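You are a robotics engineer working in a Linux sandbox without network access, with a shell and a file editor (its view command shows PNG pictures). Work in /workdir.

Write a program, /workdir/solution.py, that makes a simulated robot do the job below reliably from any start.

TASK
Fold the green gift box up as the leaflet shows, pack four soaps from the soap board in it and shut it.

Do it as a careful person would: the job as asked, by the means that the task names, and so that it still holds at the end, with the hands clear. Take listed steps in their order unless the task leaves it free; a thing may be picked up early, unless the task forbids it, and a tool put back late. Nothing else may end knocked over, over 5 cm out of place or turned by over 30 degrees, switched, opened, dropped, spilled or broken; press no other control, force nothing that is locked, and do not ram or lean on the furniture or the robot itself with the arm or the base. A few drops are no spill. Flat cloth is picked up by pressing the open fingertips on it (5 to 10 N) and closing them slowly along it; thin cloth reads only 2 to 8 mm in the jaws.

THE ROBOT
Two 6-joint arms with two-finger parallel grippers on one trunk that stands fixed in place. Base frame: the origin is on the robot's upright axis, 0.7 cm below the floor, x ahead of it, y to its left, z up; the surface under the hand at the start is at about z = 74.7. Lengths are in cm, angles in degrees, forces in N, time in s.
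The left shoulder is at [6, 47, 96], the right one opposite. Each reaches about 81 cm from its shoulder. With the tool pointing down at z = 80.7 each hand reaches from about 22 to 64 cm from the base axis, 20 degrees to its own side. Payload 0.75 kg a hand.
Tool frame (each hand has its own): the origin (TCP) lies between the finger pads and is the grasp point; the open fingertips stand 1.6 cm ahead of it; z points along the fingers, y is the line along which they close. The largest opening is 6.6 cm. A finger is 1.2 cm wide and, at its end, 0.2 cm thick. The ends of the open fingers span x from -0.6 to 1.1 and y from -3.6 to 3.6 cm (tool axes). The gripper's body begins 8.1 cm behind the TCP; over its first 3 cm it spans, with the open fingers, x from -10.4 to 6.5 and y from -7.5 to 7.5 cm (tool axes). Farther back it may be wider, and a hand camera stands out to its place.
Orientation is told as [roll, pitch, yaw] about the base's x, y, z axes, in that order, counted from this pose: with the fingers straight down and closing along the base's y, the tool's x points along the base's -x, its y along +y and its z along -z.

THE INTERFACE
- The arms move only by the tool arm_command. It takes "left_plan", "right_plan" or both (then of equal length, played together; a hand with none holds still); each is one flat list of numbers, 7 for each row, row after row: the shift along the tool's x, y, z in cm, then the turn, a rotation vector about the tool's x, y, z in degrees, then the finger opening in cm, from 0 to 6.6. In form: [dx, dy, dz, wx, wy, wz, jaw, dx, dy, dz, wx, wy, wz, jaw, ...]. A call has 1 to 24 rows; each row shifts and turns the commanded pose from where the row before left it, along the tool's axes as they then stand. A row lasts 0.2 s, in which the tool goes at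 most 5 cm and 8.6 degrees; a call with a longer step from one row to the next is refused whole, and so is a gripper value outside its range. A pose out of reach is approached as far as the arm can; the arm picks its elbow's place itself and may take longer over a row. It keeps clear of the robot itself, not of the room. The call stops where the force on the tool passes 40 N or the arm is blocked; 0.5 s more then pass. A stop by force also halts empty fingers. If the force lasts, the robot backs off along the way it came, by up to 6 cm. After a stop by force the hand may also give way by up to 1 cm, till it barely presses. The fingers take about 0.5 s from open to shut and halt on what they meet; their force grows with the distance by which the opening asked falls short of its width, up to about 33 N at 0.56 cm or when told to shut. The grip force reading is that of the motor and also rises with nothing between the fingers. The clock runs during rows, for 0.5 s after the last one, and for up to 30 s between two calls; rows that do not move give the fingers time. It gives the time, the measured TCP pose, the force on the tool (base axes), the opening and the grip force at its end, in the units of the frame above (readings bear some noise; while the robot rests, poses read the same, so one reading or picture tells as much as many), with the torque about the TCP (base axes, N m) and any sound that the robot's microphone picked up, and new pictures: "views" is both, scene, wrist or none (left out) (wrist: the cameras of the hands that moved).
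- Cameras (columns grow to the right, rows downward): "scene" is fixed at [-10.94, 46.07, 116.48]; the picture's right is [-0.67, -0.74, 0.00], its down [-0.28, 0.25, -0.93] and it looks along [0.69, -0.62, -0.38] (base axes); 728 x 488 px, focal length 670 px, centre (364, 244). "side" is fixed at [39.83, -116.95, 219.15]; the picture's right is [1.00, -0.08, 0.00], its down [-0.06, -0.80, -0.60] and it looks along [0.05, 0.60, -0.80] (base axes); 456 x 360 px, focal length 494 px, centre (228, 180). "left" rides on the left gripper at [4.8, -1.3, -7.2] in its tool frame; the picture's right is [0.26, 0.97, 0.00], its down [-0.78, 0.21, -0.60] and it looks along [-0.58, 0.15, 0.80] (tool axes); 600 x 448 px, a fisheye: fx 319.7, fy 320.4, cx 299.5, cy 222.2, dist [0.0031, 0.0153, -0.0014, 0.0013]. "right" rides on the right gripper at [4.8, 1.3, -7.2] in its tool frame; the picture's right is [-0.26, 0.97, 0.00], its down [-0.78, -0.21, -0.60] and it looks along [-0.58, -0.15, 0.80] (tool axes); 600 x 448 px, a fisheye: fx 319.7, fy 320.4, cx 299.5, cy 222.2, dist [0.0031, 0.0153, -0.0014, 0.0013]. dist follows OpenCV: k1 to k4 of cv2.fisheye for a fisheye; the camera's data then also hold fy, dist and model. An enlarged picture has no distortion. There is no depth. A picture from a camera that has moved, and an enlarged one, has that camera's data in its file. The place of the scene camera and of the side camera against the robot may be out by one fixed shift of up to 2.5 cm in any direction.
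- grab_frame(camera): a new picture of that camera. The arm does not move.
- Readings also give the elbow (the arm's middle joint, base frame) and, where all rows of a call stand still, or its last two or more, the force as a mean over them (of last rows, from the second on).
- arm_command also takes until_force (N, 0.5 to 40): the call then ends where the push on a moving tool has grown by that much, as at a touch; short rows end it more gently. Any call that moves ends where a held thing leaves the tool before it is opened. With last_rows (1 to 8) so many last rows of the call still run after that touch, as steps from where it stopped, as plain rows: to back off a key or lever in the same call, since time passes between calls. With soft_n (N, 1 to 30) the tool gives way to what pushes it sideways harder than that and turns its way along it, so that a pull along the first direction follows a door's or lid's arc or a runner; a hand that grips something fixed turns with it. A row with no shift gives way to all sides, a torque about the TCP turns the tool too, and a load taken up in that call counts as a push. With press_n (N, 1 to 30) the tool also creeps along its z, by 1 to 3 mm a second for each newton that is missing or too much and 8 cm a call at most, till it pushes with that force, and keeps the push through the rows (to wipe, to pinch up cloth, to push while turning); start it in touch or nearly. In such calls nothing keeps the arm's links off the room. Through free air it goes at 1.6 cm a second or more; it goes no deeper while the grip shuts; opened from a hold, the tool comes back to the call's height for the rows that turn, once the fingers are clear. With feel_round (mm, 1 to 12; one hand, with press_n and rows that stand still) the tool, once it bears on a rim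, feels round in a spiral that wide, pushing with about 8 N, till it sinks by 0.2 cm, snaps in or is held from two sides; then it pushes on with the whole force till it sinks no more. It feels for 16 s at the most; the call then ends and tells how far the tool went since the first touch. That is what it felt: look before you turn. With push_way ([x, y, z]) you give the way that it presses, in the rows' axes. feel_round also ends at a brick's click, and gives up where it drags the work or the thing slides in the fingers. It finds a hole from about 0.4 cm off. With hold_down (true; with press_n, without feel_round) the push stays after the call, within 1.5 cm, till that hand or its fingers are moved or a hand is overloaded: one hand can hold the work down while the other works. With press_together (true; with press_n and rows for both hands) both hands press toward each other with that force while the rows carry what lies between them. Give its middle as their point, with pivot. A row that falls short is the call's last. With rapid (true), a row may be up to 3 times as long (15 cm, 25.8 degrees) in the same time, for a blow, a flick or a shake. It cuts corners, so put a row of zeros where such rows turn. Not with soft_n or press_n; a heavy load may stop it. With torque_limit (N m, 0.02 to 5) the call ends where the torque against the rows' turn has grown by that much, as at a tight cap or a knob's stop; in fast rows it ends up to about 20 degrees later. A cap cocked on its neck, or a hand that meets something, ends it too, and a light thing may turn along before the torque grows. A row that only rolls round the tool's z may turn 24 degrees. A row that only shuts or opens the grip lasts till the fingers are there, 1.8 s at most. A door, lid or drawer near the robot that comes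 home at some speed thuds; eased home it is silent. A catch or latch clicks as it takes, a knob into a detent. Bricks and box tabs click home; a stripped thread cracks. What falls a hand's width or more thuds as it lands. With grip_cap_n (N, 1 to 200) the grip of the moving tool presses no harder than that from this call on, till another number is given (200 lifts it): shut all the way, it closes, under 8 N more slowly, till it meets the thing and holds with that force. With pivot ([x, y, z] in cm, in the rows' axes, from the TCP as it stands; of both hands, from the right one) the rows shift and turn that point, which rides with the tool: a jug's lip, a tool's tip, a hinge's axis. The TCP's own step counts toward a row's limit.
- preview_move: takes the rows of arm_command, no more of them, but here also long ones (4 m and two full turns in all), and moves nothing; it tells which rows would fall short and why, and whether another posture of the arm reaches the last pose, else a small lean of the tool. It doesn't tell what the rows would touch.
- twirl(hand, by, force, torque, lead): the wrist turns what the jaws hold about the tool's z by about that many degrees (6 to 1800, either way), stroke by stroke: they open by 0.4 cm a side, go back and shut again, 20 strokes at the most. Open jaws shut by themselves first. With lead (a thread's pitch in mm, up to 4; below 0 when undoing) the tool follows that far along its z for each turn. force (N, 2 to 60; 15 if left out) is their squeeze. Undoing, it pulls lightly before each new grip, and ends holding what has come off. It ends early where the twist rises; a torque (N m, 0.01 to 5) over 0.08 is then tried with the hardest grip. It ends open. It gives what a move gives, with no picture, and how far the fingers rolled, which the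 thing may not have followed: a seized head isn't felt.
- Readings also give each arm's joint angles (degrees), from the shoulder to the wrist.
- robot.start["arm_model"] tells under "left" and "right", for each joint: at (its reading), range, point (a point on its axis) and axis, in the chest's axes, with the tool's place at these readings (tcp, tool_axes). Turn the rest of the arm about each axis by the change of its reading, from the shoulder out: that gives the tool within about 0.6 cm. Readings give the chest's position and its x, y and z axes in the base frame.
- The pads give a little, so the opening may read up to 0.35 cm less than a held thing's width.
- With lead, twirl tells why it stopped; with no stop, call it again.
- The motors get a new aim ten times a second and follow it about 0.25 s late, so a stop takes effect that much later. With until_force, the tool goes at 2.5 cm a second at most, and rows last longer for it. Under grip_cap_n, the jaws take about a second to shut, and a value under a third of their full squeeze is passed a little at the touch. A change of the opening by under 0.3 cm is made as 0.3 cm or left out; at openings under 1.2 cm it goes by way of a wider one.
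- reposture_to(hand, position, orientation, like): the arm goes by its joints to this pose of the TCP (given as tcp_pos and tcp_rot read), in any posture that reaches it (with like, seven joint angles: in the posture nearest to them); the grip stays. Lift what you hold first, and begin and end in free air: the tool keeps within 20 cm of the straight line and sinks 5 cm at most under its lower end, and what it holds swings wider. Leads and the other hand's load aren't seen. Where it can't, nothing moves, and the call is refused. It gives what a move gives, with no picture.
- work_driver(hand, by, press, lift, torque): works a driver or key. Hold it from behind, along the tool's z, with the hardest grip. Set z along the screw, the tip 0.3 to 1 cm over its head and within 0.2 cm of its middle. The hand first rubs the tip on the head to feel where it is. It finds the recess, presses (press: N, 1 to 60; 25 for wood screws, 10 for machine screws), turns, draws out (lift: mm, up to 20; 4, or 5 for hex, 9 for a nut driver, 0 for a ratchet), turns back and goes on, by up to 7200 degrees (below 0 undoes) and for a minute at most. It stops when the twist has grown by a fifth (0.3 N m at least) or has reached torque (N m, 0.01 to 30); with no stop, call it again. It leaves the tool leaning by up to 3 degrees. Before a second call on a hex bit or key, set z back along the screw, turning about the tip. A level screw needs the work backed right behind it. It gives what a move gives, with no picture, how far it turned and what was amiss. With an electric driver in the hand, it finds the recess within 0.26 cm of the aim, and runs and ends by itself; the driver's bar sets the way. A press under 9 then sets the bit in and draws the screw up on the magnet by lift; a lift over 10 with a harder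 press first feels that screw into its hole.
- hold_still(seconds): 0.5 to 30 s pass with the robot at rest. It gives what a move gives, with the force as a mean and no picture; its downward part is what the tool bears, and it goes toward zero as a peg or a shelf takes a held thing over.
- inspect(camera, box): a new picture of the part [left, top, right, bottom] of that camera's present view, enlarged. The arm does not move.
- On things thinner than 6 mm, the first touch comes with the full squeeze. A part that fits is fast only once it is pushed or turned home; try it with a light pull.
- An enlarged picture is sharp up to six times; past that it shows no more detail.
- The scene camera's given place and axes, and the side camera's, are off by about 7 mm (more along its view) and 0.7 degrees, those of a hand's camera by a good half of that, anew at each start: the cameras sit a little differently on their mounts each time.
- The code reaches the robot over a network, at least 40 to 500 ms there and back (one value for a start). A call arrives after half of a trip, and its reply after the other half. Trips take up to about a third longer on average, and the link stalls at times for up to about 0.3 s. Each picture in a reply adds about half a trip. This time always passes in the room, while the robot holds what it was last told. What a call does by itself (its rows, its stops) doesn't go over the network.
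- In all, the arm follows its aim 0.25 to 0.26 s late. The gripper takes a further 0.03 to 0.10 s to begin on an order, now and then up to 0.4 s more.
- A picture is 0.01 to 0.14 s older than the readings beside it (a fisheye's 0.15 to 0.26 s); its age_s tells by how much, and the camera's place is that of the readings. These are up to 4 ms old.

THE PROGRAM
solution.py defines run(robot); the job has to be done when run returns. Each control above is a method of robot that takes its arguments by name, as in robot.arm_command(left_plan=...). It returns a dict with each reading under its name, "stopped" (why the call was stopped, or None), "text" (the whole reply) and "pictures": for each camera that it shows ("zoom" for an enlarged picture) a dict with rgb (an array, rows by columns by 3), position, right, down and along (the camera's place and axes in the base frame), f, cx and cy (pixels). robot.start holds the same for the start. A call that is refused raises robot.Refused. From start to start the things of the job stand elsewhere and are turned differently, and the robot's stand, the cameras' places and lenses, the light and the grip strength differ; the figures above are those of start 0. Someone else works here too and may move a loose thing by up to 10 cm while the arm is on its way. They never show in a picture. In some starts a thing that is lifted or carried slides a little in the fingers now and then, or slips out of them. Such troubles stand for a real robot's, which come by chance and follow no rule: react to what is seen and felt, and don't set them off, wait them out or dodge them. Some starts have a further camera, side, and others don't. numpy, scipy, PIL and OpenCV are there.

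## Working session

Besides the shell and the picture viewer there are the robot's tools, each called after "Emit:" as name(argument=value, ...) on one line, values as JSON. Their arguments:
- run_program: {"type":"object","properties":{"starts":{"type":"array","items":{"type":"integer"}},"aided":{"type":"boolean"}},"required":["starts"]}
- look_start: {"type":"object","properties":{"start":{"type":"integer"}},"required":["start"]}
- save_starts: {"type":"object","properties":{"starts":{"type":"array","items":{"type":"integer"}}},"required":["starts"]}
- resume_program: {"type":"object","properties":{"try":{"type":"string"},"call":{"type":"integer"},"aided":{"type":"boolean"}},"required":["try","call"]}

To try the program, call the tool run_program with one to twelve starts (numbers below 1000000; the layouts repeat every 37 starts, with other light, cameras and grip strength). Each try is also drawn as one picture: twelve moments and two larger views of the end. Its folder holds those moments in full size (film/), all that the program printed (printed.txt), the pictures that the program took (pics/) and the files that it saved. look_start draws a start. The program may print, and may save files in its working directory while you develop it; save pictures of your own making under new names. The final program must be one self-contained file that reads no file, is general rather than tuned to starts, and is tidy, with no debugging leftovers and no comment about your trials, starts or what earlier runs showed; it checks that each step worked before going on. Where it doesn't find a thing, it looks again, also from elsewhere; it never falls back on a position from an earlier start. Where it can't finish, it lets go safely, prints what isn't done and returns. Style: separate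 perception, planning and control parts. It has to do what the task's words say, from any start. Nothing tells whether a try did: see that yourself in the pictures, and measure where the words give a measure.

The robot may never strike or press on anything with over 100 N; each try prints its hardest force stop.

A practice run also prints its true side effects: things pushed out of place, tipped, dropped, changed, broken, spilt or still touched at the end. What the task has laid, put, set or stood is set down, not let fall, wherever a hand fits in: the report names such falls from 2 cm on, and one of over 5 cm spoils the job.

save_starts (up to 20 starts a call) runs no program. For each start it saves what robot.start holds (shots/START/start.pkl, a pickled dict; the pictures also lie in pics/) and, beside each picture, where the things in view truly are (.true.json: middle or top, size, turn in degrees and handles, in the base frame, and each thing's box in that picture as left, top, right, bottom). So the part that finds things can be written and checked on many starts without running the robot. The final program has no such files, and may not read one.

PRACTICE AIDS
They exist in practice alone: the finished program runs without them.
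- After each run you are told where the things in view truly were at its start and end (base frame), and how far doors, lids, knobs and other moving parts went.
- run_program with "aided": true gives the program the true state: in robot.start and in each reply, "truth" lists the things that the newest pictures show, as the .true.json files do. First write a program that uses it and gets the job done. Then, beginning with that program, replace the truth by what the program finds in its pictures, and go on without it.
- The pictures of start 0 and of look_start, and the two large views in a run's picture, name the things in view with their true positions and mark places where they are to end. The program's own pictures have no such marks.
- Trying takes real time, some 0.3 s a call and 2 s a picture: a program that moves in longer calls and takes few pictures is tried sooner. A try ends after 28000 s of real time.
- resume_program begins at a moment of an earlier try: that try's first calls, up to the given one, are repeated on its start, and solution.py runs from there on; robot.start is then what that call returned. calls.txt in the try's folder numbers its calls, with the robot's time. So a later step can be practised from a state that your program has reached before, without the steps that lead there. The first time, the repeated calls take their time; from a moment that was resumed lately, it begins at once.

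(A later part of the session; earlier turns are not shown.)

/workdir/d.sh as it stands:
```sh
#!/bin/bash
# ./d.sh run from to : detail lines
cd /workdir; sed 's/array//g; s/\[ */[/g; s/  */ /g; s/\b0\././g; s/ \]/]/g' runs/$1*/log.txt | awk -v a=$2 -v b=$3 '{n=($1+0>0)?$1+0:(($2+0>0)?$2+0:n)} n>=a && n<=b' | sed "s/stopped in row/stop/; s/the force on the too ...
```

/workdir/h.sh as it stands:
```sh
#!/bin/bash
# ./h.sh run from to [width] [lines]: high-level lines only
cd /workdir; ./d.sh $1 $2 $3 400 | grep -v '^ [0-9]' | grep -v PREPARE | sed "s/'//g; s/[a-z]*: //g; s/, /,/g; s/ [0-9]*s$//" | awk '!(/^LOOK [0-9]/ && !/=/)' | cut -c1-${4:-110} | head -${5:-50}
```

```bash
cd /workdir && cat dev/t_job.py dev/wrap.py; ./h.sh 077_start2 1069 1250 150 40; ls runs/077_start2
```

```text
import os
_seen = {}; TQ = []
def changes():
    o = {short(c): round(a) for c, a in SPY.folds.items()}
    if SPY.frame is not None: o['B'] = str(xyy(SPY.frame).round(1)[[0, 1, 3]]); o['tilt'] = SPY.tilt
    new = ' '.join(f'{k}={v}' for k, v in o.items() if _seen.get(k, 0) != v); _seen.update(o); return new
def hook(cls, name):
    def deco(f):
        old = getattr(cls, name); setattr(cls, name, lambda s, *a, **k: f(old, s, *a, **k))
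    return deco
@hook(Driver, '_send')
def _(old, s, rows, grip):
    try: return old(s, rows, grip)
    finally:
        for h in rows:
            a = s.arms[h]; TQ.append((h, a.kin.solve(a.commanded) + a._lag_model(a.aim)[:, :6] @ a.state[:6], a.joints, a.kin.jacobian(a.joints), a.force, np.array(SPY.r[h + '_moment']), a.wrench))
            a = s.arms[h]; B = JOB.cell.box.frame if JOB.cell.box else np.eye(4)
            log(' ', SPY.n, h[0], 'at', apply(inverse(B), apply(a.pose, [.25, 0, TIP])).round(1), 'e', ((a.pose[:3, 3] - a.way.pose[:3, 3]) @ B[:3, :3]).round(1), 'F', (a.force @ B[:3, :3]).round().astype(int), 'gap', a.gap, '/%.1f' % a.jaw, SPY.r[h + '_finger_force'], changes())
@hook(Driver, 'view')
def _(old, s, name):
    v = old(s, name); VIEWS.append(v); return v
@hook(Cell, 'look')
def _(old, s, *hands, more=()):
    VIEWS[:] = more; before = s.box, dict(s.unsure); t = time.process_time()
    try: return old(s, *hands, more=more)
    except Upset: log('LOOK FAILED'); raise
    finally:
        if KEEP: dump((VIEWS, before, s.box, SPY.frame, dict(SPY.folds)), 'look%04d.pkl' % SPY.n)
        err = '' if SPY.frame is None or not hasattr(JOB, 'W') else (xyy(s.box.frame) - xyy(JOB.W @ SPY.frame))[[0, 1, 3]].round(1)
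        log('LOOK', SPY.n, xyy(s.box.frame)[[0, 1, 3]].round(1), err, *[f'{short(c)}={a:.0f}' + (f'({SPY.folds[c]:.0f})' if c in SPY.folds else '') for c, a in s.box.folds.items() if c in before[1] or abs(a - SPY.folds.get(c, a)) > 6 and c not in LOCKED], '%.0fs' % (time.process_time() - t))
@hook(Cell, 'begin')
def _(old, s, move, *a, **k):
    log('BEGIN', SPY.n, move.hand, move.stroke.__name__, {k: v for k, v in move.choice.items() if k != 'states'}); return old(s, move, *a, **k)
@hook(Cell, 'recover')
def _(old, s):
    log('RECOVER', SPY.n, traceback.format_exc().splitlines()[-1]); return old(s)
@hook(Cell, 'slide')
def _(old, s, path):
    log('SLIDE', xyy(path[0]).round(1), xyy(path[-1]).round(1)); return old(s, path)
def soap_error(s):
    t = [apply(JOB.W, x['centre']) for x in SPY.soaps] if hasattr(JOB, 'W') else []
    p = apply(s.frame, EZ * s.size[2] / 2)
    return min((p - x for x in t), key=length).round(1) if t else ''
_find = find_soaps
def find_soaps(views, room, box):
    t = time.process_time(); r = _find(views, room, box)
    if hasattr(JOB, 'W'): dump((views, box, JOB.cell.room, [dict(centre=apply(JOB.W, x['centre']), yaw=x['yaw']) for x in SPY.soaps]), 'sv%04d.pkl' % SPY.n)
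    log('SOAPS', SPY.n, *[f'{xyy(inverse(box.frame) @ x.frame).round(1)}{soap_error(x)}' for x in r], '%.0fs' % (time.process_time() - t)); return r
@hook(Cell, 'see_soap')
def _(old, s, hand, soap):
    VIEWS[:] = []; r = None
    try: r = old(s, hand, soap); return r
    finally:
        dump((VIEWS, s.box, [r or soap], SPY.soaps), 'soaps%04d.pkl' % SPY.n)
        log('SOAP', SPY.n, hand, r and xyy(inverse(soap.frame) @ r.frame).round(1), r and soap_error(r))
@hook(Job, 'carry')
def _(old, s, soap, c):
    log('CARRY', SPY.n, c.hand, xyy(soap.frame).round(), xyy(c.place).round(), c.choice); return old(s, soap, c)
def snapshot():
    c = JOB.cell; keep = c.room, c.planner, c.__dict__.pop('views', None); c.room = c.planner = None
    dump((JOB, STEP, HOME), 'st%04d.pkl' % SPY.n); c.room, c.planner, _ = keep
@hook(Cell, 'prepare')
def _(old, s, plans):
    snapshot(); log('PREPARE', SPY.n); return old(s, plans)
def run(robot):
    global SPY, JOB, STEP, HOME, VIEWS
    SPY = Spy(robot); VIEWS = []; t0 = time.time()
    if RESUME:
        d = '/workdir/runs/' + RESUME[0]; JOB, STEP, HOME = undump(d + '/st%04d.pkl' % RESUME[1]); HOME = HOME or d; SPY.n = RESUME[1]
        c = JOB.cell; c.room = undump(HOME + '/cell.pkl')[0].room; c.planner = Planner(c.room, {h: a.kin for h, a in c.arms.items()})
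        J = Job(SPY)
        for o, n in [(JOB, J), (c, J.cell), (c.driver, J.driver)] + [(c.arms[h], J.cell.arms[h]) for h in HANDS]: o.__dict__.update({**n.__dict__, **o.__dict__})
    else: JOB, STEP, HOME = Job(SPY), 0, None
    try:
        while STEP < min(LAST, len(JOB.steps())):
            what, f, *args = JOB.steps()[STEP]; log('STEP', STEP, SPY.n, what, args, 'real %.0f' % (time.time() - t0)); STEP and snapshot()
            f(*args)
            if STEP == 0:
                if SPY.frame is not None: JOB.W = JOB.cell.box.frame @ inverse(SPY.frame)
                dump((JOB.cell, SPY.frame, SPY.start.get('truth')), 'cell.pkl')
            STEP += 1
        snapshot(); log('END', SPY.n, 'real %.0f' % (time.time() - t0))
    except Exception: log('FAILED', SPY.n, traceback.format_exc()[-600:])
    pickle.dump(TQ, open('tq.pkl', 'wb')); JOB.cell.let_go()
# ---------------------------------------------------------------- dev wrapper
import pickle, builtins, types, time, traceback, io
np.set_printoptions(precision=2, suppress=True, linewidth=200)
_log = None
def log(*a):
    global _log
    _log = _log or open('log.txt', 'w')
    builtins.print(*a, file=_log, flush=True)
class _P(pickle.Pickler):
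    def persistent_id(s, o):
        if isinstance(o, Spy): return 'robot'
        if isinstance(o, (type, types.FunctionType)) and globals().get(o.__name__) is o: return o.__name__
class _U(pickle.Unpickler):
    def persistent_load(s, k): return globals().get('SPY') if k == 'robot' else globals()[k]
def dump(o, f):
    with open(f, 'wb') as h: _P(h).dump(o)
def undump(f): return _U(open(f, 'rb')).load()
View.__getstate__ = lambda s: {**s.__dict__, 'rgb': cv2.imencode('.jpg', np.clip(s.rgb + .5, 0, 255).astype('u1'), [1, 98, cv2.IMWRITE_JPEG_SAMPLING_FACTOR, cv2.IMWRITE_JPEG_SAMPLING_FACTOR_444])[1]}
View.__setstate__ = lambda s, d: s.__dict__.update(d, rgb=(d['rgb'] if d['rgb'].ndim == 3 else cv2.imdecode(d['rgb'], 1)).astype(np.float32))
NAMES = {('side', -1): 'right side', ('side', 1): 'left side', ('wing', -1): 'right lid wing', ('wing', 1): 'left lid wing', 'flap': 'lid flap', 'inner': 'inner wall', 'top': 'wall top', 'front': 'front wall', 'back': 'back wall', 'lid': 'lid'}
for s_ in (-1, 1):
    for t_ in (-1, 1): NAMES['ear', s_, t_] = ('left' if s_ > 0 else 'right') + (' front' if t_ > 0 else ' back') + ' ear'
def short(c): return c[:2] if isinstance(c, str) else c[0][0] + ''.join('+' if x > 0 else '-' for x in c[1:])
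def true_frame(truth):
    th = {t['name'][15:]: t for t in truth if t['name'].startswith('green')}
    M = {'back wall': (0, -8.16), 'right side': (-9.65, 0), 'left side': (9.65, 0), 'front wall': (0, 8.15)}
    if '' not in th or not any(k in th for k in M): return None
    A = np.array([M[k] for k in M if k in th] + [(0, 0)]); Bq = np.array([th[k]['pivot'][:2] for k in M if k in th] + [th['']['centre'][:2]])
    a = A - A.mean(0); b = Bq - Bq.mean(0); an = atand((a[:, 0] * b[:, 1] - a[:, 1] * b[:, 0]).sum(), (a * b).sum())
    return flat_pose(*(Bq.mean(0) - turn(EZ * an)[:2, :2] @ A.mean(0)), an, (np.mean(th['']['foot_top_z']) + th['']['centre'][2]) / 2)
def xyy(T): return np.r_[T[:3, 3], yaw_of(T)]
class Spy:
    def __init__(s, robot):
        s.robot, s.start, s.Refused, s.n, s.folds, s.frame, s.tilt, s.soaps = robot, robot.start, robot.Refused, 0, {}, None, 0, []
        s.note(robot.start)
        if 'arm_model' not in s.start: s.start = {**pickle.load(open('/workdir/shots/0/start.pkl', 'rb')), **s.start}
    def note(s, r):
        s.r = r
        if r.get('truth'):
            d = {t['name'][15:]: t['now'] for t in r['truth'] if 'now' in t}
            s.folds.update({k: d[v] for k, v in NAMES.items() if v in d})
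            f = true_frame(r['truth']); s.frame = s.frame if f is None else f
            s.tilt = ([t['tilt'] for t in r['truth'] if t['name'] == 'green gift box'] + [s.tilt])[0]
            s.soaps = [t for t in r['truth'] if t['name'] == 'soap'] or s.soaps
    def __getattr__(s, name):
        def call(**kw):
            r = getattr(s.robot, name)(**kw); s.n += 1; s.note(r)
            odd = [l for l in r['text'].split('\n') if l and not l.startswith(('left_', 'right_', 'chest', 'clock', 'truth', 'stops so far', 'taken')) and 'joints allow' not in l and 'picture' not in l]
            if odd: log(s.n, '  !!', [l[:160] for l in odd])
            return r
        return call
SOAPS 1069 [4.1 -3.4 .2 179.2][-. .1 .] [-3.9 2.3 .1 179.2][-. . -.] [-3.8 -3.3 .2 179.2][. .2 .] [3.8 2.4 .2 179.7][-.1 -. .]
SLIDE [38.4 -20.2 74.8 -28.] [42.9 -6.2 74.8 -28.]
BEGIN 1069 left drag_wall {front,-3,-1,40}
SLIDE [43.1 -6.1 74.8 -28.8] [43.1 -6.1 74.8 -23.8]
BEGIN 1083 left drag_wall {(side,-1),0,1,0}
BEGIN 1097 left press_ridge {-4,1,50,16}
BEGIN 1104 right push_lid {0}
LOOK 1116 [42.6 -6.6 -25.2] [.1 -.1 .9] ba=49(35) li=27(29)
BEGIN 1116 right cup_lid {1}
BEGIN 1123 left tuck_flap {1,0}
LOOK 1127 [42.4 -6.5 -24.2] [-.1 -. 1.7] li=58(58) fl=61(49) e--=83(90) e+-=80(90)
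BEGIN 1132 left pin {(0,5.5,5.52),2,30,130,180}
LOOK 1136 [42.6 -6.6 -24.6] [.1 .2 .4] fl=90(40)
LOOK FAILED
LOOK 1163 [42.6 -6.6 -24.6] [-13.7 -9. 96.2] ba=88(45) li=88(47) fl=90(37)
RECOVER 1163 <run_path>.Uthe box is not as expected
LOOK FAILED
LOOK 1183 [42.6 -6.6 -24.6] [-13.7 -9. 96.2] ba=88(45) li=88(47) fl=90(37)
LOOK FAILED
LOOK 1202 [42.6 -6.6 -24.6] [-13.7 -9. 96.3] fr=90(90) to=90(76) in=90(103) ba=88(52) li=88(53) fl=90(38) s-=90(89) w-=90(90) e--=90(87) e-+=90(90) s+
LOOK FAILED
LOOK 1222 [42.6 -6.6 -24.6] [-13.6 -8.9 96.2] fr=90(90) to=90(76) in=90(103) ba=88(44) li=88(48) fl=90(43) s-=90(89) w-=90(90) e--=90(87) e-+=90(90) s
LOOK FAILED
LOOK 1244 [42.6 -6.6 -24.6] [-13.6 -9. 96.] fr=90(90) to=90(76) in=90(103) ba=88(44) li=88(48) fl=90(43) s-=90(89) w-=90(90) e--=90(87) e-+=90(90) s+=
FAILED 1244 f.cell.recover()
 ~~~~~~~~~~~~~~~~~^^
 File "solution.py",line 2336,in <lambda>
 old = getattr(cls,name); setattr(cls,name,lambda s,*a,**f(old,s,*a,**k))
 ~^^^^^^^^^^^^^^^^^
 File "solution.py",line 2363,in _
 log(RECOVER,SPY.n,traceback.format_exc().splitlines()[-1]); return old(s)
 ~~~^^^
 File "solution.py",line 1945,in recover
 raise GiveUp("the box cannot be made out")
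<run_path>.GiveUthe box cannot be made out

calls.txt
cell.pkl
film
film.png
log.txt
look0079.pkl
look0090.pkl
look0094.pkl
look0105.pkl
look0109.pkl
look0120.pkl
look0124.pkl
look0136.pkl
look0140.pkl
look0151.pkl
look0155.pkl
look0166.pkl
look0170.pkl
look0181.pkl
look0185.pkl
look0213.pkl
look0217.pkl
look0228.pkl
look0232.pkl
look0243.pkl
look0247.pkl
look0258.pkl
look0263.pkl
look0274.pkl
look0278.pkl
look0289.pkl
look0294.pkl
look0302.pkl
look0307.pkl
look0314.pkl
look0327.pkl
look0332.pkl
look0340.pkl
look0345.pkl
look0351.pkl
look0364.pkl
look0369.pkl
look0375.pkl
look0388.pkl
look0394.pkl
look0402.pkl
look0406.pkl
look0412.pkl
look0425.pkl
look0431.pkl
look0439.pkl
look0443.pkl
look0454.pkl
look0458.pkl
look0469.pkl
look0473.pkl
look0481.pkl
look0485.pkl
look0493.pkl
look0499.pkl
look0506.pkl
look0513.pkl
look0552.pkl
look0558.pkl
look0566.pkl
look0570.pkl
look0581.pkl
look0585.pkl
look0596.pkl
look0600.pkl
look0611.pkl
look0615.pkl
look0626.pkl
look0630.pkl
look0641.pkl
look0645.pkl
look0657.pkl
look0661.pkl
look0672.pkl
look0676.pkl
look0684.pkl
look0688.pkl
look0699.pkl
look0703.pkl
look0714.pkl
look0718.pkl
look0729.pkl
look0733.pkl
look0744.pkl
look0748.pkl
look0759.pkl
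look0763.pkl
look0772.pkl
look0778.pkl
look0784.pkl
look0796.pkl
look0801.pkl
look0809.pkl
look0813.pkl
look0821.pkl
look0825.pkl
look0831.pkl
look0841.pkl
look0887.pkl
look0892.pkl
look0901.pkl
look0915.pkl
look0931.pkl
look0949.pkl
look0964.pkl
look0979.pkl
look0995.pkl
look1012.pkl
look1028.pkl
look1069.pkl
look1074.pkl
look1083.pkl
look1089.pkl
look1097.pkl
look1102.pkl
look1108.pkl
look1116.pkl
look1120.pkl
look1127.pkl
look1136.pkl
look1163.pkl
look1183.pkl
look1202.pkl
look1222.pkl
look1244.pkl
pics
printed.txt
soaps0906.pkl
soaps0923.pkl
soaps0940.pkl
soaps0956.pkl
soaps0971.pkl
soaps0986.pkl
soaps1003.pkl
soaps1020.pkl
solution.py
st0075.pkl
st0090.pkl
st0105.pkl
st0120.pkl
st0136.pkl
st0151.pkl
st0166.pkl
st0181.pkl
st0213.pkl
st0228.pkl
st0243.pkl
st0258.pkl
st0274.pkl
st0289.pkl
st0327.pkl
st0364.pkl
st0388.pkl
st0425.pkl
st0454.pkl
st0469.pkl
st0552.pkl
st0581.pkl
st0596.pkl
st0611.pkl
st0626.pkl
st0641.pkl
st0657.pkl
st0672.pkl
st0699.pkl
st0714.pkl
st0729.pkl
st0744.pkl
st0759.pkl
st0796.pkl
st0841.pkl
st0887.pkl
st1069.pkl
sv0887.pkl
sv1069.pkl
tq.pkl
```

```bash
cd /workdir && ./d.sh 077_start2 1105 1165 170; echo; ./h.sh 077_start8 1100 1160 150 40;  ./d.sh 077_start8 1106 1150 170
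```

```text
 1105 r at [.1 -28.5 17.7] e [.1 .3 .2] F [4 3 -2] gap .78 /.0 .0 B=[42.5 -6.6 -26.3]
LOOK 1108 [42.7 -6.3 -25.9] [.2 .2 .3] 0s
 1109 r at [-.1 -28.4 8.3] e [-.1 .5 -.] F [3 1 4] gap .0 /.0 13.4 B=[42.5 -6.6 -26.4]
 1110 r at [.1 -5.4 18.] e [.1 -.2 -.1] F [-3 -8 0] gap .0 /.0 13.4 li=13
 1111 r at [.1 2.4 12.8] e [.1 -.1 -.1] F [-2 -9 0] gap .0 /.0 13.2 li=56 B=[42.5 -6.6 -26.3]
 1113 r at [-. -20.2 16.2] e [-. .2 .] F [4 6 -2] gap .0 /.0 13.4 li=29 B=[42.5 -6.6 -26.4]
LOOK 1116 [42.6 -6.6 -25.2] [.1 -.1 .9] ba=49(35) li=27(29) 2s
BEGIN 1116 right cup_lid {'flip': 1}
 1117 r at [-.1 -20.6 10.2] e [-.1 .3 .1] F [1 1 2] gap 5.37 /5.4 .0 ba=47
LOOK 1120 [42.7 -6.6 -26.] [.2 -.1 .1] 0s
 1121 r at [-.1 -16.7 6.2] e [-. .3 .2] F [-3 -5 4] gap 5.37 /5.4 .1 e--=87 e+-=88
 1122 r at [-.3 -6.8 5.7] e [-.3 -.4 -.5] F [-1 -4 5] gap 5.41 /5.3 .6 ba=90 e--=90 li=58 e+-=90
 1123 l at [-4.2 11.7 11.7] e [-. . -.7] F [8 -2 -3] gap .0 /.0 1.9 fl=49 B=[42.5 -6.6 -26.3]
BEGIN 1123 left tuck_flap {'flip': 1, 'lean': 0}
 1124 l at [-.1 15.1 13.9] e [-.1 .1 -.1] F [-8 0 2] gap 3.09 /3.0 .0 B=[42.5 -6.6 -26.2]
LOOK 1127 [42.4 -6.5 -24.2] [-.1 -. 1.7] li=58(58) fl=61(49) e--=83(90) e+-=80(90) 0s
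 1128 l at [-.2 8.1 14.] e [-.2 .2 -.2] F [-4 2 1] gap 3.09 /3.0 .0 B=[42.5 -6.6 -26.1]
 1129 l at [-.2 5.8 11.4] e [-.2 -. .] F [-10 12 5] gap 3.09 /3.0 1.4 ba=85 e--=89 fl=84 li=70 e+-=89 B=[42.5 -6.9 -26.1]
 1130 l at [. 6.5 8.9] e [. -.5 2.2] F [-13 15 20] gap 3.2 /3.0 2.8 w-=90 ba=87 w+=96 fl=79 li=76 B=[42.3 -7.3 -25.5]
 1130 r at [-.1 -7.1 5.4] e [-.1 -.9 -.3] F [-8 -27 18] gap 5.2 /5.2 .0 
 1131 l at [-.2 14. 11.3] e [-.2 -. -.6] F [10 -1 -4] gap 3.09 /3.0 .1 ba=90 e--=90 fl=61 li=79 e+-=90 B=[42.3 -7.2 -25.3]
 1132 r at [-.1 -6.5 5.] e [-.1 -.5 -.1] F [-4 -11 11] gap 5.1 /5.0 .0 fl=42 li=85 B=[42.5 -6.9 -25.5]
BEGIN 1132 left pin {'point': (0, 5.5, 5.52), 'force': 2, 'lean': 30, 'heading': 130, 'spin': 180}
 1133 l at [-.1 5.4 14.2] e [-.1 -.1 -.6] F [12 -5 -1] gap .0 /.0 .0 fl=41 li=86 B=[42.5 -6.9 -25.2]
LOOK 1136 [42.6 -6.6 -24.6] [.1 .2 .4] fl=90(40) 0s
 1137 l at [.1 5.4 7.5] e [.1 -.1 .2] F [2 -1 2] gap .0 /.0 .0 fl=40 B=[42.5 -6.9 -25.3]
 1138 l at [.2 5.3 6.4] e [.2 -.1 .7] F [-4 3 7] gap .0 /.0 .1 fl=18 li=87
 1140 r at [-.2 -9. 13.9] e [. -.1 -.2] F [3 7 -2] gap 5.1 /5.0 .1 fl=15 li=88
 1141 l at [-3.1 9.2 15.2] e [.1 -.2 -.3] F [8 -3 -1] gap .0 /.0 .0 ba=59 e--=88 fl=37 li=54 B=[42.3 -6.4 -23.1]
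 1142 l at [-33.6 42.7 30.2] e [-. .2 .6] F [5 2 2] gap 6.6 /6.6 .1 e--=87
 1143 r at [4.8 -40.8 29.5] e [. .4 -.1] F [5 4 0] gap 6.49 /6.6 .2 in=103 ba=30 li=29 B=[28.5 -42.1 3.3] tilt=56
 1144 l at [-.1 2.1 19.8] e [-.1 . .] F [-12 4 -2] gap 6.6 /6.6 .1 B=[28.6 -42.2 4.1]
 1146 l at [-16.9 -4.8 21.3] e [.2 -.1 -.2] F [4 -3 -2] gap 6.6 /6.6 .1 e+-=87 B=[28.6 -41.4 4.8]
 1147 l at [-20.2 -4.5 24.] e [.1 -. -.2] F [1 1 -4] gap 6.6 /6.6 .1 B=[28.7 -41.5 5.3] tilt=57
 1149 l at [-23.2 20.8 22.3] e [.2 -.1 .5] F [5 -4 1] gap 6.6 /6.6 .0 B=[28.7 -41.6 6.2]
 1151 l at [-33.6 42.6 29.9] e [-. .1 .4] F [1 1 -4] gap 6.6 /6.6 .2 B=[28.8 -41.7 7.3]
 1152 r at [9.6 -10.7 26.2] e [-. -. -.3] F [-3 -9 -2] gap 6.53 /6.6 .5 to=76 ba=45 li=46 B=[49.5 -31.2 132.2] tilt=47
 1153 r at [-7.1 8.5 20.7] e [.2 . -.6] F [1 -11 -1] gap 6.49 /6.6 .2 ba=39 li=31 B=[57.3 -.3 -137.5] tilt=45
 1155 r at [-6.2 -7. 18.5] e [.2 -.1 -.3] F [2 9 -1] gap 6.49 /6.6 .0 ba=45 li=47 B=[56.4 2.2 -121.1] tilt=2
 1156 r at [-8.7 -15.5 24.4] e [.1 -.2 .] F [4 6 0] gap 6.49 /6.6 .1 B=[56.3 2.2 -121.1]
 1157 r at [-8.6 -15.5 24.4] e [.1 -.2 .] F [5 6 -1] gap 6.49 /6.6 .1 
 1159 r at [-10.4 .2 19.5] e [.1 -. -.2] F [-4 -13 -3] gap 6.49 /6.6 .1 B=[56.4 2.2 -121.1]
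 1161 r at [4.6 -40.9 29.9] e [-.1 .2 .3] F [5 4 4] gap 6.49 /6.6 .0 
LOOK FAILED
LOOK 1163 [42.6 -6.6 -24.6] [-13.7 -9. 96.2] ba=88(45) li=88(47) fl=90(37) 16s
RECOVER 1163 <run_path>.Upset: the box is not as expected
 1164 l at [-23.4 -10.2 26.] e [-. -.1 .2] F [-3 5 -1] gap 6.6 /6.6 .1 

SOAPS 1106 [-3.9 2.3 .2 .2][-. -.1 .] [4.2 2.3 .2 .][-.1 -.2 .] [3.9 -3.4 .1 .2][-. -.1 -.] [-4.2 -3.4 .1 -1.][.1 -.1 -.]
BEGIN 1106 left press_ridge {0,1,50,16}
BEGIN 1113 right push_lid {0}
LOOK 1125 [38.5 -15.6 1.] [. -.1 -.1] ba=49(37) li=26(29)
BEGIN 1125 right cup_lid {1}
BEGIN 1132 left tuck_flap {1,0}
LOOK 1136 [38.6 -15.5 1.4] [.1 -.1 .2] li=59(57) e+-=83(90)
BEGIN 1141 left pin {(0,5.5,5.52),2,30,130,270}
LOOK FAILED
LOOK 1146 [38.6 -15.5 1.4] [-.2 .4 .7] fl=90(26) w-=90(97)
RECOVER 1146 <run_path>.Uthe box is not as expected
LOOK 1106 [38.6 -15.7 1.] [. -. .4] 0s
SOAPS 1106 [-3.9 2.3 .2 .2][-. -.1 .] [4.2 2.3 .2 .][-.1 -.2 .] [3.9 -3.4 .1 .2][-. -.1 -.] [-4.2 -3.4 .1 -1.][.1 -.1 -.] 5s
PREPARE 1106
BEGIN 1106 left press_ridge {'u': 0, 'flip': 1, 'lean': 50, 'force': 16}
 1107 l at [.2 9.6 12.2] e [.2 .2 -.3] F [-4 6 2] gap .0 /.0 12.7 B=[38.6 -15.3 1.5]
LOOK 1110 [38.6 -15.8 1.] [. -.1 .2] 0s
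 1111 l at [.2 6.4 7.1] e [.2 .1 -.3] F [-3 6 3] gap .0 /.0 13.0 
 1112 l at [.2 6.6 5.6] e [.2 .2 -.3] F [9 -12 14] gap .0 /.0 12.9 B=[38.6 -15.2 1.8]
 1113 l at [.2 6.7 5.6] e [.2 .4 -.3] F [7 -8 17] gap .0 /.0 13.1 B=[38.6 -15.2 1.9] tilt=1
BEGIN 1113 right push_lid {'spin': 0}
 1114 r at [.1 -28.5 18.1] e [.1 -. -.1] F [0 0 2] gap 2.86 /.0 .1 B=[38.6 -15.1 1.8]
LOOK 1117 [38.6 -15.2 1.4] [.1 .3 .3] 0s
 1118 r at [.1 -28.3 9.3] e [.1 .1 .1] F [1 -1 2] gap .0 /.0 2.6 tilt=0
 1119 r at [.1 -4.7 17.9] e [.1 -.3 .1] F [-7 -5 2] gap .0 /.0 2.9 li=17 B=[38.5 -15.1 1.6]
 1120 r at [. 2.1 13.] e [. -.3 .1] F [-6 -6 1] gap .0 /.0 2.7 li=55
 1122 r at [.1 -20.3 16.2] e [.1 .1 .1] F [-7 2 1] gap .0 /.0 2.8 li=29 B=[38.5 -15.1 1.7]
LOOK 1125 [38.5 -15.6 1.] [. -.1 -.1] ba=49(37) li=26(29) 4s
BEGIN 1125 right cup_lid {'flip': 1}
 1126 r at [.1 -20.9 10.3] e [.1 .1 .2] F [2 -1 2] gap 5.37 /5.4 .1 ba=47 e+-=86 B=[38.5 -15.1 1.8]
LOOK 1129 [38.5 -15.6 1.2] [-. -.1 .1] 0s
 1130 r at [. -17.2 6.] e [. -.2 .] F [2 0 2] gap 5.37 /5.4 .1 B=[38.5 -15.1 1.9]
 1131 r at [-.7 -6.6 6.] e [-.7 -.1 -.3] F [-4 -2 5] gap 5.39 /5.3 1.0 ba=90 e--=90 e+-=90 li=56 B=[38.5 -15. 1.8]
 1132 l at [.1 11.8 11.4] e [-. .2 -1.] F [5 -7 -4] gap .0 /.0 13.5 li=57 B=[38.5 -15. 2.1]
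BEGIN 1132 left tuck_flap {'flip': 1, 'lean': 0}
 1133 l at [-.1 15.2 13.1] e [-.1 .2 -.9] F [5 -5 -3] gap 3.08 /3.0 .0 B=[38.5 -15. 1.9]
LOOK 1136 [38.6 -15.5 1.4] [.1 -.1 .2] li=59(57) e+-=83(90) 0s
 1137 l at [. 8.1 14.4] e [. .1 -.1] F [-4 7 0] gap 3.08 /3.0 .2 
 1138 l at [-.1 5.8 11.4] e [-.1 -.2 .2] F [-6 14 5] gap 3.08 /3.0 .0 ba=85 e--=89 e+-=89 w-=97 fl=92 li=68 B=[38.6 -15.1 1.7]
 1139 l at [.1 6.3 9.] e [.1 -.7 2.2] F [-6 20 19] gap 3.06 /3.0 .0 ba=86 fl=81 li=77 w+=95 B=[38.6 -15.8 1.4]
 1139 r at [-.8 -7.2 5.5] e [-.6 -.9 -.2] F [-8 -15 20] gap 5.39 /5.2 .4 
 1140 l at [.1 14.2 11.3] e [.1 .2 -.7] F [5 -6 -4] gap 3.08 /3.0 .0 ba=89 e--=90 e+-=90 fl=53 li=82
 1141 r at [-.8 -6.6 5.] e [-.6 -.5 -.1] F [-7 -8 18] gap 5.13 /5.0 1.3 ba=90 e+-=91 fl=28 li=87 B=[38.8 -15.6 1.4]
BEGIN 1141 left pin {'point': (0, 5.5, 5.52), 'force': 2, 'lean': 30, 'heading': 130, 'spin': 270}
 1142 l at [-.9 6.9 13.1] e [.1 -.1 -.1] F [-5 11 -1] gap .48 /.5 .0 fl=26 B=[38.8 -15.5 1.5]
 1143 l at [.1 5.4 14.8] e [.1 -.1 .] F [0 1 2] gap .0 /.0 .1 B=[38.8 -15.5 1.4]
LOOK FAILED
LOOK 1146 [38.6 -15.5 1.4] [-.2 .4 .7] fl=90(26) w-=90(97) 1s
RECOVER 1146 <run_path>.Upset: the box is not as expected
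 1147 r at [-.8 -6.8 6.] e [-.1 -.3 -.2] F [-1 -1 -5] gap 6.4 /6.6 .0 fl=41 li=74
 1148 r at [-.8 -9.1 14.8] e [-.1 -.1 .] F [-1 0 -6] gap 6.4 /6.6 .0 ba=83 e--=89 fl=42 li=60
 1149 r at [-9.6 -30.2 30.3] e [-. . .1] F [2 1 -3] gap 6.4 /6.6 .1 
 1150 l at [-7.3 61.5 30.3] e [-. -.2 .1] F [5 -1 2] gap 6.58 /6.6 .1 ba=49 e--=88 fl=45 li=51
```

```bash
cd /workdir && for s in 3 10 13 16 18; do echo "== $s"; n=$(grep "BEGIN.*tuck_flap" runs/077_start$s/log.txt | head -1 | awk '{print $2}'); ./d.sh 077_start$s/../077_start$s $((n-1)) $((n+10)) 170 2>/dev/null| grep -v BEGIN; done | cut -c1-150
```

```text
== 3
 1146 r at [-.3 -6.7 6.1] e [-.3 -.3 -.2] F [-2 -5 9] gap 5.47 /5.3 1.6 ba=90 e--=90 li=60 e+-=90 B=[37.1 -17.5 -10.3]
 1147 l at [-4.1 11.3 11.4] e [. .2 -1.] F [8 -7 -4] gap .0 /.0 8.2 fl=41 li=61 B=[37.1 -17.5 -10.2]
 1148 l at [-. 15.1 13.6] e [-. .1 -.4] F [-8 4 0] gap 3.07 /3.0 .2 B=[37. -17.5 -10.1]
LOOK 1151 [37. -17.2 -9.8] [-.2 .1 -.3] li=61(61) fl=51(41) e+-=79(90) 1s
 1152 l at [-. 8.1 13.8] e [-. -.1 -.] F [-5 3 2] gap 3.07 /3.0 .1 B=[37. -17.5 -10.2]
 1153 l at [-.2 6.2 10.5] e [-.2 . -.1] F [-9 16 4] gap 3.07 /3.0 .0 ba=85 fl=99 li=70 B=[37.2 -17.5 -10.5]
 1154 l at [-.8 6.6 6.] e [-.8 -.4 -.7] F [-6 10 2] gap 3.07 /3.0 .1 ba=87 w-=98 w+=98 fl=120 li=82
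 1154 r at [-.4 -6.1 5.2] e [-.4 -.4 -.5] F [0 -2 7] gap 5.26 /5.2 2.2 
 1155 l at [-.1 14.1 10.9] e [-.1 .1 -1.1] F [9 -7 -4] gap 3.07 /3.0 .0 fl=93 li=83 B=[37.2 -17.4 -10.7]
 1156 r at [-.6 -6. 4.7] e [-.6 -.5 -.4] F [-4 -3 6] gap 4.97 /5.0 .9 s-=90 s+=90 ba=89 fl=88 li=92
 1157 l at [-.2 5.5 14.5] e [-.2 . -.2] F [-9 12 -2] gap .0 /.0 7.4 
== 10
 1068 r at [-.2 -6.6 6.2] e [-.2 -.1 -.1] F [-2 -2 5] gap 5.46 /5.3 .9 ba=90 e+-=90 li=55 e--=90
 1069 l at [-4.4 11.6 11.2] e [-.3 .1 -1.2] F [6 -6 -4] gap .0 /.0 20.0 B=[35.3 -19.2 -12.]
 1070 l at [-.2 15.1 13.6] e [-.2 .1 -.4] F [-7 5 0] gap 3.1 /3.0 .0 
LOOK 1073 [35.2 -19.3 -12.1] [-.1 .1 .1] li=58(55) 0s
 1074 l at [-.2 7.8 14.5] e [-.2 -.1 -.2] F [-8 8 1] gap 3.1 /3.0 .1 
 1075 l at [-.3 5.6 11.5] e [-.2 -.3 .1] F [-7 14 3] gap 3.1 /3.0 .1 ba=85 fl=98 li=65
 1076 l at [-.9 6.5 6.2] e [-.8 -.5 -.5] F [-6 9 3] gap 3.1 /3.0 .0 ba=87 w-=90 w+=96 fl=112 li=82 B=[35.2 -19.5 -12.2]
 1076 r at [-.3 -6.6 5.1] e [-.4 -.4 -.5] F [-1 -2 5] gap 5.28 /5.2 .7 
 1077 l at [-.2 14.2 11.1] e [-.2 .1 -.9] F [7 -6 -2] gap 3.1 /3.0 .1 fl=93 B=[35.2 -19.5 -12.3]
 1078 r at [-.4 -6.5 4.6] e [-.5 -.4 -.5] F [-3 -6 11] gap 4.99 /5.0 .6 s-=90 s+=90 ba=91 fl=88 li=92
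 1079 l at [-.1 5.5 14.5] e [-.1 . -.3] F [-9 11 -1] gap .0 /.0 .1 
== 13
 1146 r at [-.6 -6.5 6.] e [-.6 . -.3] F [-4 -2 5] gap 5.4 /5.3 1.0 ba=90 e+-=90 li=54 e--=90
 1147 l at [-4.2 11.7 11.5] e [-.1 -.1 -.9] F [4 -6 -4] gap .0 /.0 12.1 li=55 B=[37.9 -16.3 -2.1]
 1148 l at [-.2 15. 13.2] e [-.1 -. -.8] F [0 -1 -4] gap 2.99 /3.0 .0 
LOOK 1151 [38.8 -16.5 -1.8] [-. -.1 .4] li=56(55) 0s
 1152 l at [. 7.7 15.] e [. .1 .] F [-4 6 1] gap 2.99 /3.0 .1 
 1153 l at [-.4 5.5 11.7] e [-.4 -.1 -.1] F [-6 13 3] gap 2.99 /3.0 .1 ba=89 fl=110 li=58
 1154 l at [-.6 6.4 6.6] e [-.6 -.6 -.1] F [1 3 1] gap 2.99 /3.0 .0 ba=87 e+-=89 fl=119 li=80 e--=89 B=[37.9 -16.4 -2.1]
 1154 r at [-.9 -6.6 5.] e [-.8 -.2 -.6] F [-1 -5 8] gap 5.15 /5.2 1.0 
 1155 l at [-. 14.1 11.2] e [-. . -.8] F [6 -6 -4] gap 2.99 /3.0 .0 fl=93 li=81 B=[37.9 -16.3 -2.5]
 1156 r at [-1. -6.5 4.4] e [-.9 -.3 -.7] F [-5 -3 10] gap 5.15 /5.0 1.3 s-=90 ba=90 e+-=92 w+=95 fl=88 li=93 e--=92
 1157 l at [-.8 6.6 13.2] e [-.1 -.1 -.3] F [-6 10 -1] gap .47 /.4 .0 B=[37.9 -16.3 -2.2]
== 16
 1171 r at [-.7 -6.4 5.9] e [-.7 .1 -.4] F [-1 -2 4] gap 5.4 /5.3 .1 ba=90 e+-=90 li=56 e--=90 B=[37. -14.9 4.6]
 1172 l at [-.1 11.9 11.8] e [-. .1 -.6] F [4 -6 -3] gap .0 /.0 12.7 B=[36.9 -14.8 4.9]
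 1173 l at [-.2 15.2 13.5] e [-.2 .2 -.5] F [5 -5 -4] gap 3.08 /3.0 .0 B=[36.9 -14.8 4.8]
LOOK 1176 [36.9 -15.3 4.3] [. -. .1] li=56(56) 0s
 1177 l at [. 7.6 14.7] e [. -. .] F [-3 5 1] gap 3.08 /3.0 .1 B=[36.9 -14.8 4.9]
 1178 l at [-.3 5.5 11.9] e [-.3 -.2 .] F [-6 13 2] gap 3.08 /3.0 .1 ba=89 fl=110 li=58 B=[36.9 -14.8 4.7]
 1179 l at [-.6 6.5 6.7] e [-.6 -.5 .] F [1 3 1] gap 3.08 /3.0 .1 ba=87 e+-=89 w+=97 fl=118 li=81 e--=89 B=[36.9 -14.9 4.7]
 1179 r at [-.8 -6.7 4.9] e [-.8 -.2 -.8] F [0 -3 9] gap 5.21 /5.2 2.8 
 1180 l at [-.3 14. 11.4] e [-.3 -. -.6] F [5 -7 -3] gap 3.08 /3.0 .1 fl=93 li=82
 1181 r at [-1. -6.6 4.4] e [-.9 -.3 -.8] F [-4 -2 9] gap 4.98 /5.0 1.9 s+=90 ba=90 e+-=90 s-=90 li=93 e--=90
 1182 l at [-.2 5.6 14.8] e [-.2 .1 -.] F [-6 12 -1] gap .0 /.0 .0 
== 18
 1167 r at [-.4 -6.6 5.9] e [-.4 -.2 -.3] F [-1 -3 4] gap 5.44 /5.3 1.4 ba=90 e--=90 e+-=90 li=57
 1168 l at [-3.9 11.8 11.7] e [-. .1 -.7] F [8 -5 -4] gap .0 /.0 9.1 
 1169 l at [.1 15.1 13.8] e [.1 .1 -.2] F [-9 4 0] gap 3.12 /3.0 .1 
LOOK 1172 [39.6 -14.2 -15.] [.1 . .3] li=61(57) fl=49(57) e--=77(90) e+-=82(90) 0s
 1173 l at [.2 8.3 14.] e [.2 .1 -.] F [1 0 2] gap 3.12 /3.0 .0 B=[39.6 -14.4 -15.8]
 1174 l at [-.2 6. 10.5] e [-.2 -.2 -.1] F [-10 12 3] gap 3.12 /3.0 .1 ba=85 li=68 fl=104 B=[39.6 -14.4 -15.9]
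 1175 l at [-.8 6.4 6.1] e [-.8 -.6 -.6] F [1 4 2] gap 3.12 /3.0 .1 ba=87 w-=97 li=83 w+=95 fl=120 B=[39.5 -14.7 -16.5]
 1175 r at [-.6 -6.6 5.] e [-.5 -.4 -.7] F [1 -2 7] gap 5.32 /5.2 2.3 
 1176 l at [-. 14. 11.2] e [-. . -.7] F [11 -6 -3] gap 3.12 /3.0 .1 li=84 fl=93
 1177 r at [-.7 -6.5 4.7] e [-.6 -.4 -.4] F [-5 -3 6] gap 5.0 /5.0 .5 ba=89 li=91 fl=89
 1178 l at [-.7 11. 11.5] e [.1 .1 -.1] F [-9 5 1] gap 1.92 /1.8 .1 li=92 fl=88
```

```bash
cd /workdir && cat src/20_box.py; sed -n '/^Way/,$p' src/10_geometry.py | head -120
```

```text
# ======================================================================================
# The gift box: panels and creases, as they lie in the flat blank
# ======================================================================================
# The box's frame is in the middle of its floor: x runs along the front wall, y towards it.

CARD = 0.3
SIDE_X, EAR_Y, FRONT_Y, WALL = 9.65, 7.82, 8.15, 5.52
INNER_Y, WING_X, FLAP_Y = 14.33, 9.15, -29.0
SOAP = np.array([6.8, 4.4, 2.0])


class Panel:
    """A convex piece of card, hinged to its parent. Its cut edge is an open polyline."""

    def __init__(self, name, parent, pivot, outward, corners, cuts=None):
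        self.name, self.parent = name, parent
        self.pivot, self.outward = np.r_[pivot, 0.0], np.r_[outward, 0.0]
        self.axis = np.cross(self.outward, EZ)
        self.corners = np.array(corners, float)
        self.middle = self.corners.mean(0)
        self.normals = self._normals(self.corners, np.roll(self.corners, -1, 0))
        self.bounds = (self.normals * self.corners).sum(1)
        self.cuts = [np.array(c, float) for c in ([corners] if cuts is None else cuts)]

    def _normals(self, starts, ends):
        normals = unit(ends - starts)[:, ::-1] * [1, -1]
        return normals * np.sign(((starts - self.middle) * normals).sum())

    def outside(self, points):
        """How far points of the panel's plane lie outside its outline."""
        return (points[..., :2] @ self.normals.T - self.bounds).max(-1)

    def rim(self, step):
        """Points along the cut edges and the crease, with their outward directions."""
        points, normals = [], []
        for line in self.cuts + ([self.corners[[-1, 0]]] if self.parent else []):
            for a, b, normal in zip(line, line[1:], self._normals(line[:-1], line[1:])):
                count = int(length(b - a) / step - 0.5)
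                points += list(np.linspace(a, b, count + 2)[1:-1])
                normals += [normal] * count
        return np.reshape(points, (-1, 2)), np.reshape(normals, (-1, 2))

    def outline(self, step):
        """Points all round the panel."""
        sides = zip(self.corners, np.roll(self.corners, -1, 0))
        points = np.vstack([np.linspace(a, b, int(length(b - a) / step) + 1, endpoint=False) for a, b in sides])
        return np.c_[points, np.zeros(len(points))]

    def surface(self, step):
        """Points spread over the panel."""
        low, high = self.corners.min(0) + 0.25, self.corners.max(0) - 0.25
        axes = [np.linspace(a, b, int((b - a) / step + 1.7)) for a, b in zip(low, high)]
        points = np.stack(np.meshgrid(*axes, [0.0]), -1).reshape(-1, 3)
        return points[self.outside(points) < 0.1]


def make_panels():
    def strip(name, parent, y0, y1, half):
        corners = [(half, y0), (half, y1), (-half, y1), (-half, y0)]
        return Panel(name, parent, (0, y0), (0, np.sign(y1 - y0)), corners, [corners[:2], corners[2:]])

    def mirrored(half):
        return half + [(-x, y) for x, y in half[::-1]]

    top = FRONT_Y + WALL
    inner = [(9.36, INNER_Y), (9.08, 19.68)]
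    tabs = [(6.95, 19.68), (6.95, 19.98), (3.8, 19.98), (3.8, 19.68)]
    panels = [
        Panel("floor", None, (0, 0), (0, 1), mirrored([(SIDE_X, -FRONT_Y), (SIDE_X, FRONT_Y)]), []),
        strip("front", "floor", FRONT_Y, top, 9.8),
        strip("top", "front", top, INNER_Y, 9.4),
        Panel("inner", "top", (0, INNER_Y), (0, 1), mirrored(inner), [mirrored(inner + tabs)]),
        strip("back", "floor", -FRONT_Y, -top, 9.6),
        Panel("lid", "back", (0, -top), (0, -1), mirrored([(WING_X, -top), (WING_X, FLAP_Y)]), []),
        Panel("flap", "lid", (0, FLAP_Y), (0, -1), mirrored([(8.62, FLAP_Y), (7.48, -33.5)]))]
    side = np.array([(SIDE_X, -7.85), (15.11, -7.85), (15.11, 7.85), (SIDE_X, 7.85)])
    ear = np.array([(9.97, EAR_Y), (9.97, 13.82), (13.91, 13.82), (14.92, 11.82), (14.92, EAR_Y)])
    wing = np.array([(WING_X, -14.3), (9.9, -14.42), (10.9, -14.95), (11.86, -16.0), (12.88, -17.6),
                     (13.79, -19.45), (13.79, -26.4), (WING_X, -28.2)])
    for s in (-1, 1):
        panels.append(Panel(("side", s), "floor", (s * SIDE_X, 0), (s, 0), side * [s, 1]))
        panels.append(Panel(("wing", s), "lid", (s * WING_X, -22.9), (s, 0), wing * [s, 1]))
        panels += [Panel(("ear", s, t), ("side", s), (s * 12.45, t * EAR_Y), (0, t), ear * [s, t]) for t in (-1, 1)]
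    return {p.name: p for p in panels}


PANELS = make_panels()
CREASES = [name for name in PANELS if name != "floor"]


def lineage(name):
    """The creases between the floor and a panel."""
    return [] if name == "floor" else [name] + lineage(PANELS[name].parent)


class Box:
    """Where the box is and how far each crease is folded."""

    def __init__(self, frame, folds=None):
        self.frame = frame
        self.folds = {**dict.fromkeys(CREASES, 0.0), **(folds or {})}
        self.poses = {"floor": frame}
        for name in CREASES:
            p = PANELS[name]
            self.poses[name] = self.poses[p.parent] @ about(p.pivot, p.axis * self.folds[name])

    def folded(self, folds):
        return Box(self.frame, {**self.folds, **folds})

    def placed(self, frame):
        return Box(frame, self.folds)

    def surface(self, step):
        return np.vstack([apply(T, PANELS[name].surface(step)) for name, T in self.poses.items()])

    def outlines(self, step):
        return np.vstack([apply(T, PANELS[name].outline(step)) for name, T in self.poses.items()])

    def hides(self, points, eye):
        """Which points the card hides from an eye."""
        hidden = np.zeros(len(points), bool)
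        for name, T in self.poses.items():
            local, viewer = apply(inverse(T), points), apply(inverse(T), eye)
            share = local[:, 2] / (local[:, 2] - viewer[2] + 1e-9)
            crossing = local + share[:, None] * (viewer - local)
            hidden |= (share > 0) & (share < 1) & (PANELS[name].outside(crossing) < 0.15)
        return hidden
```

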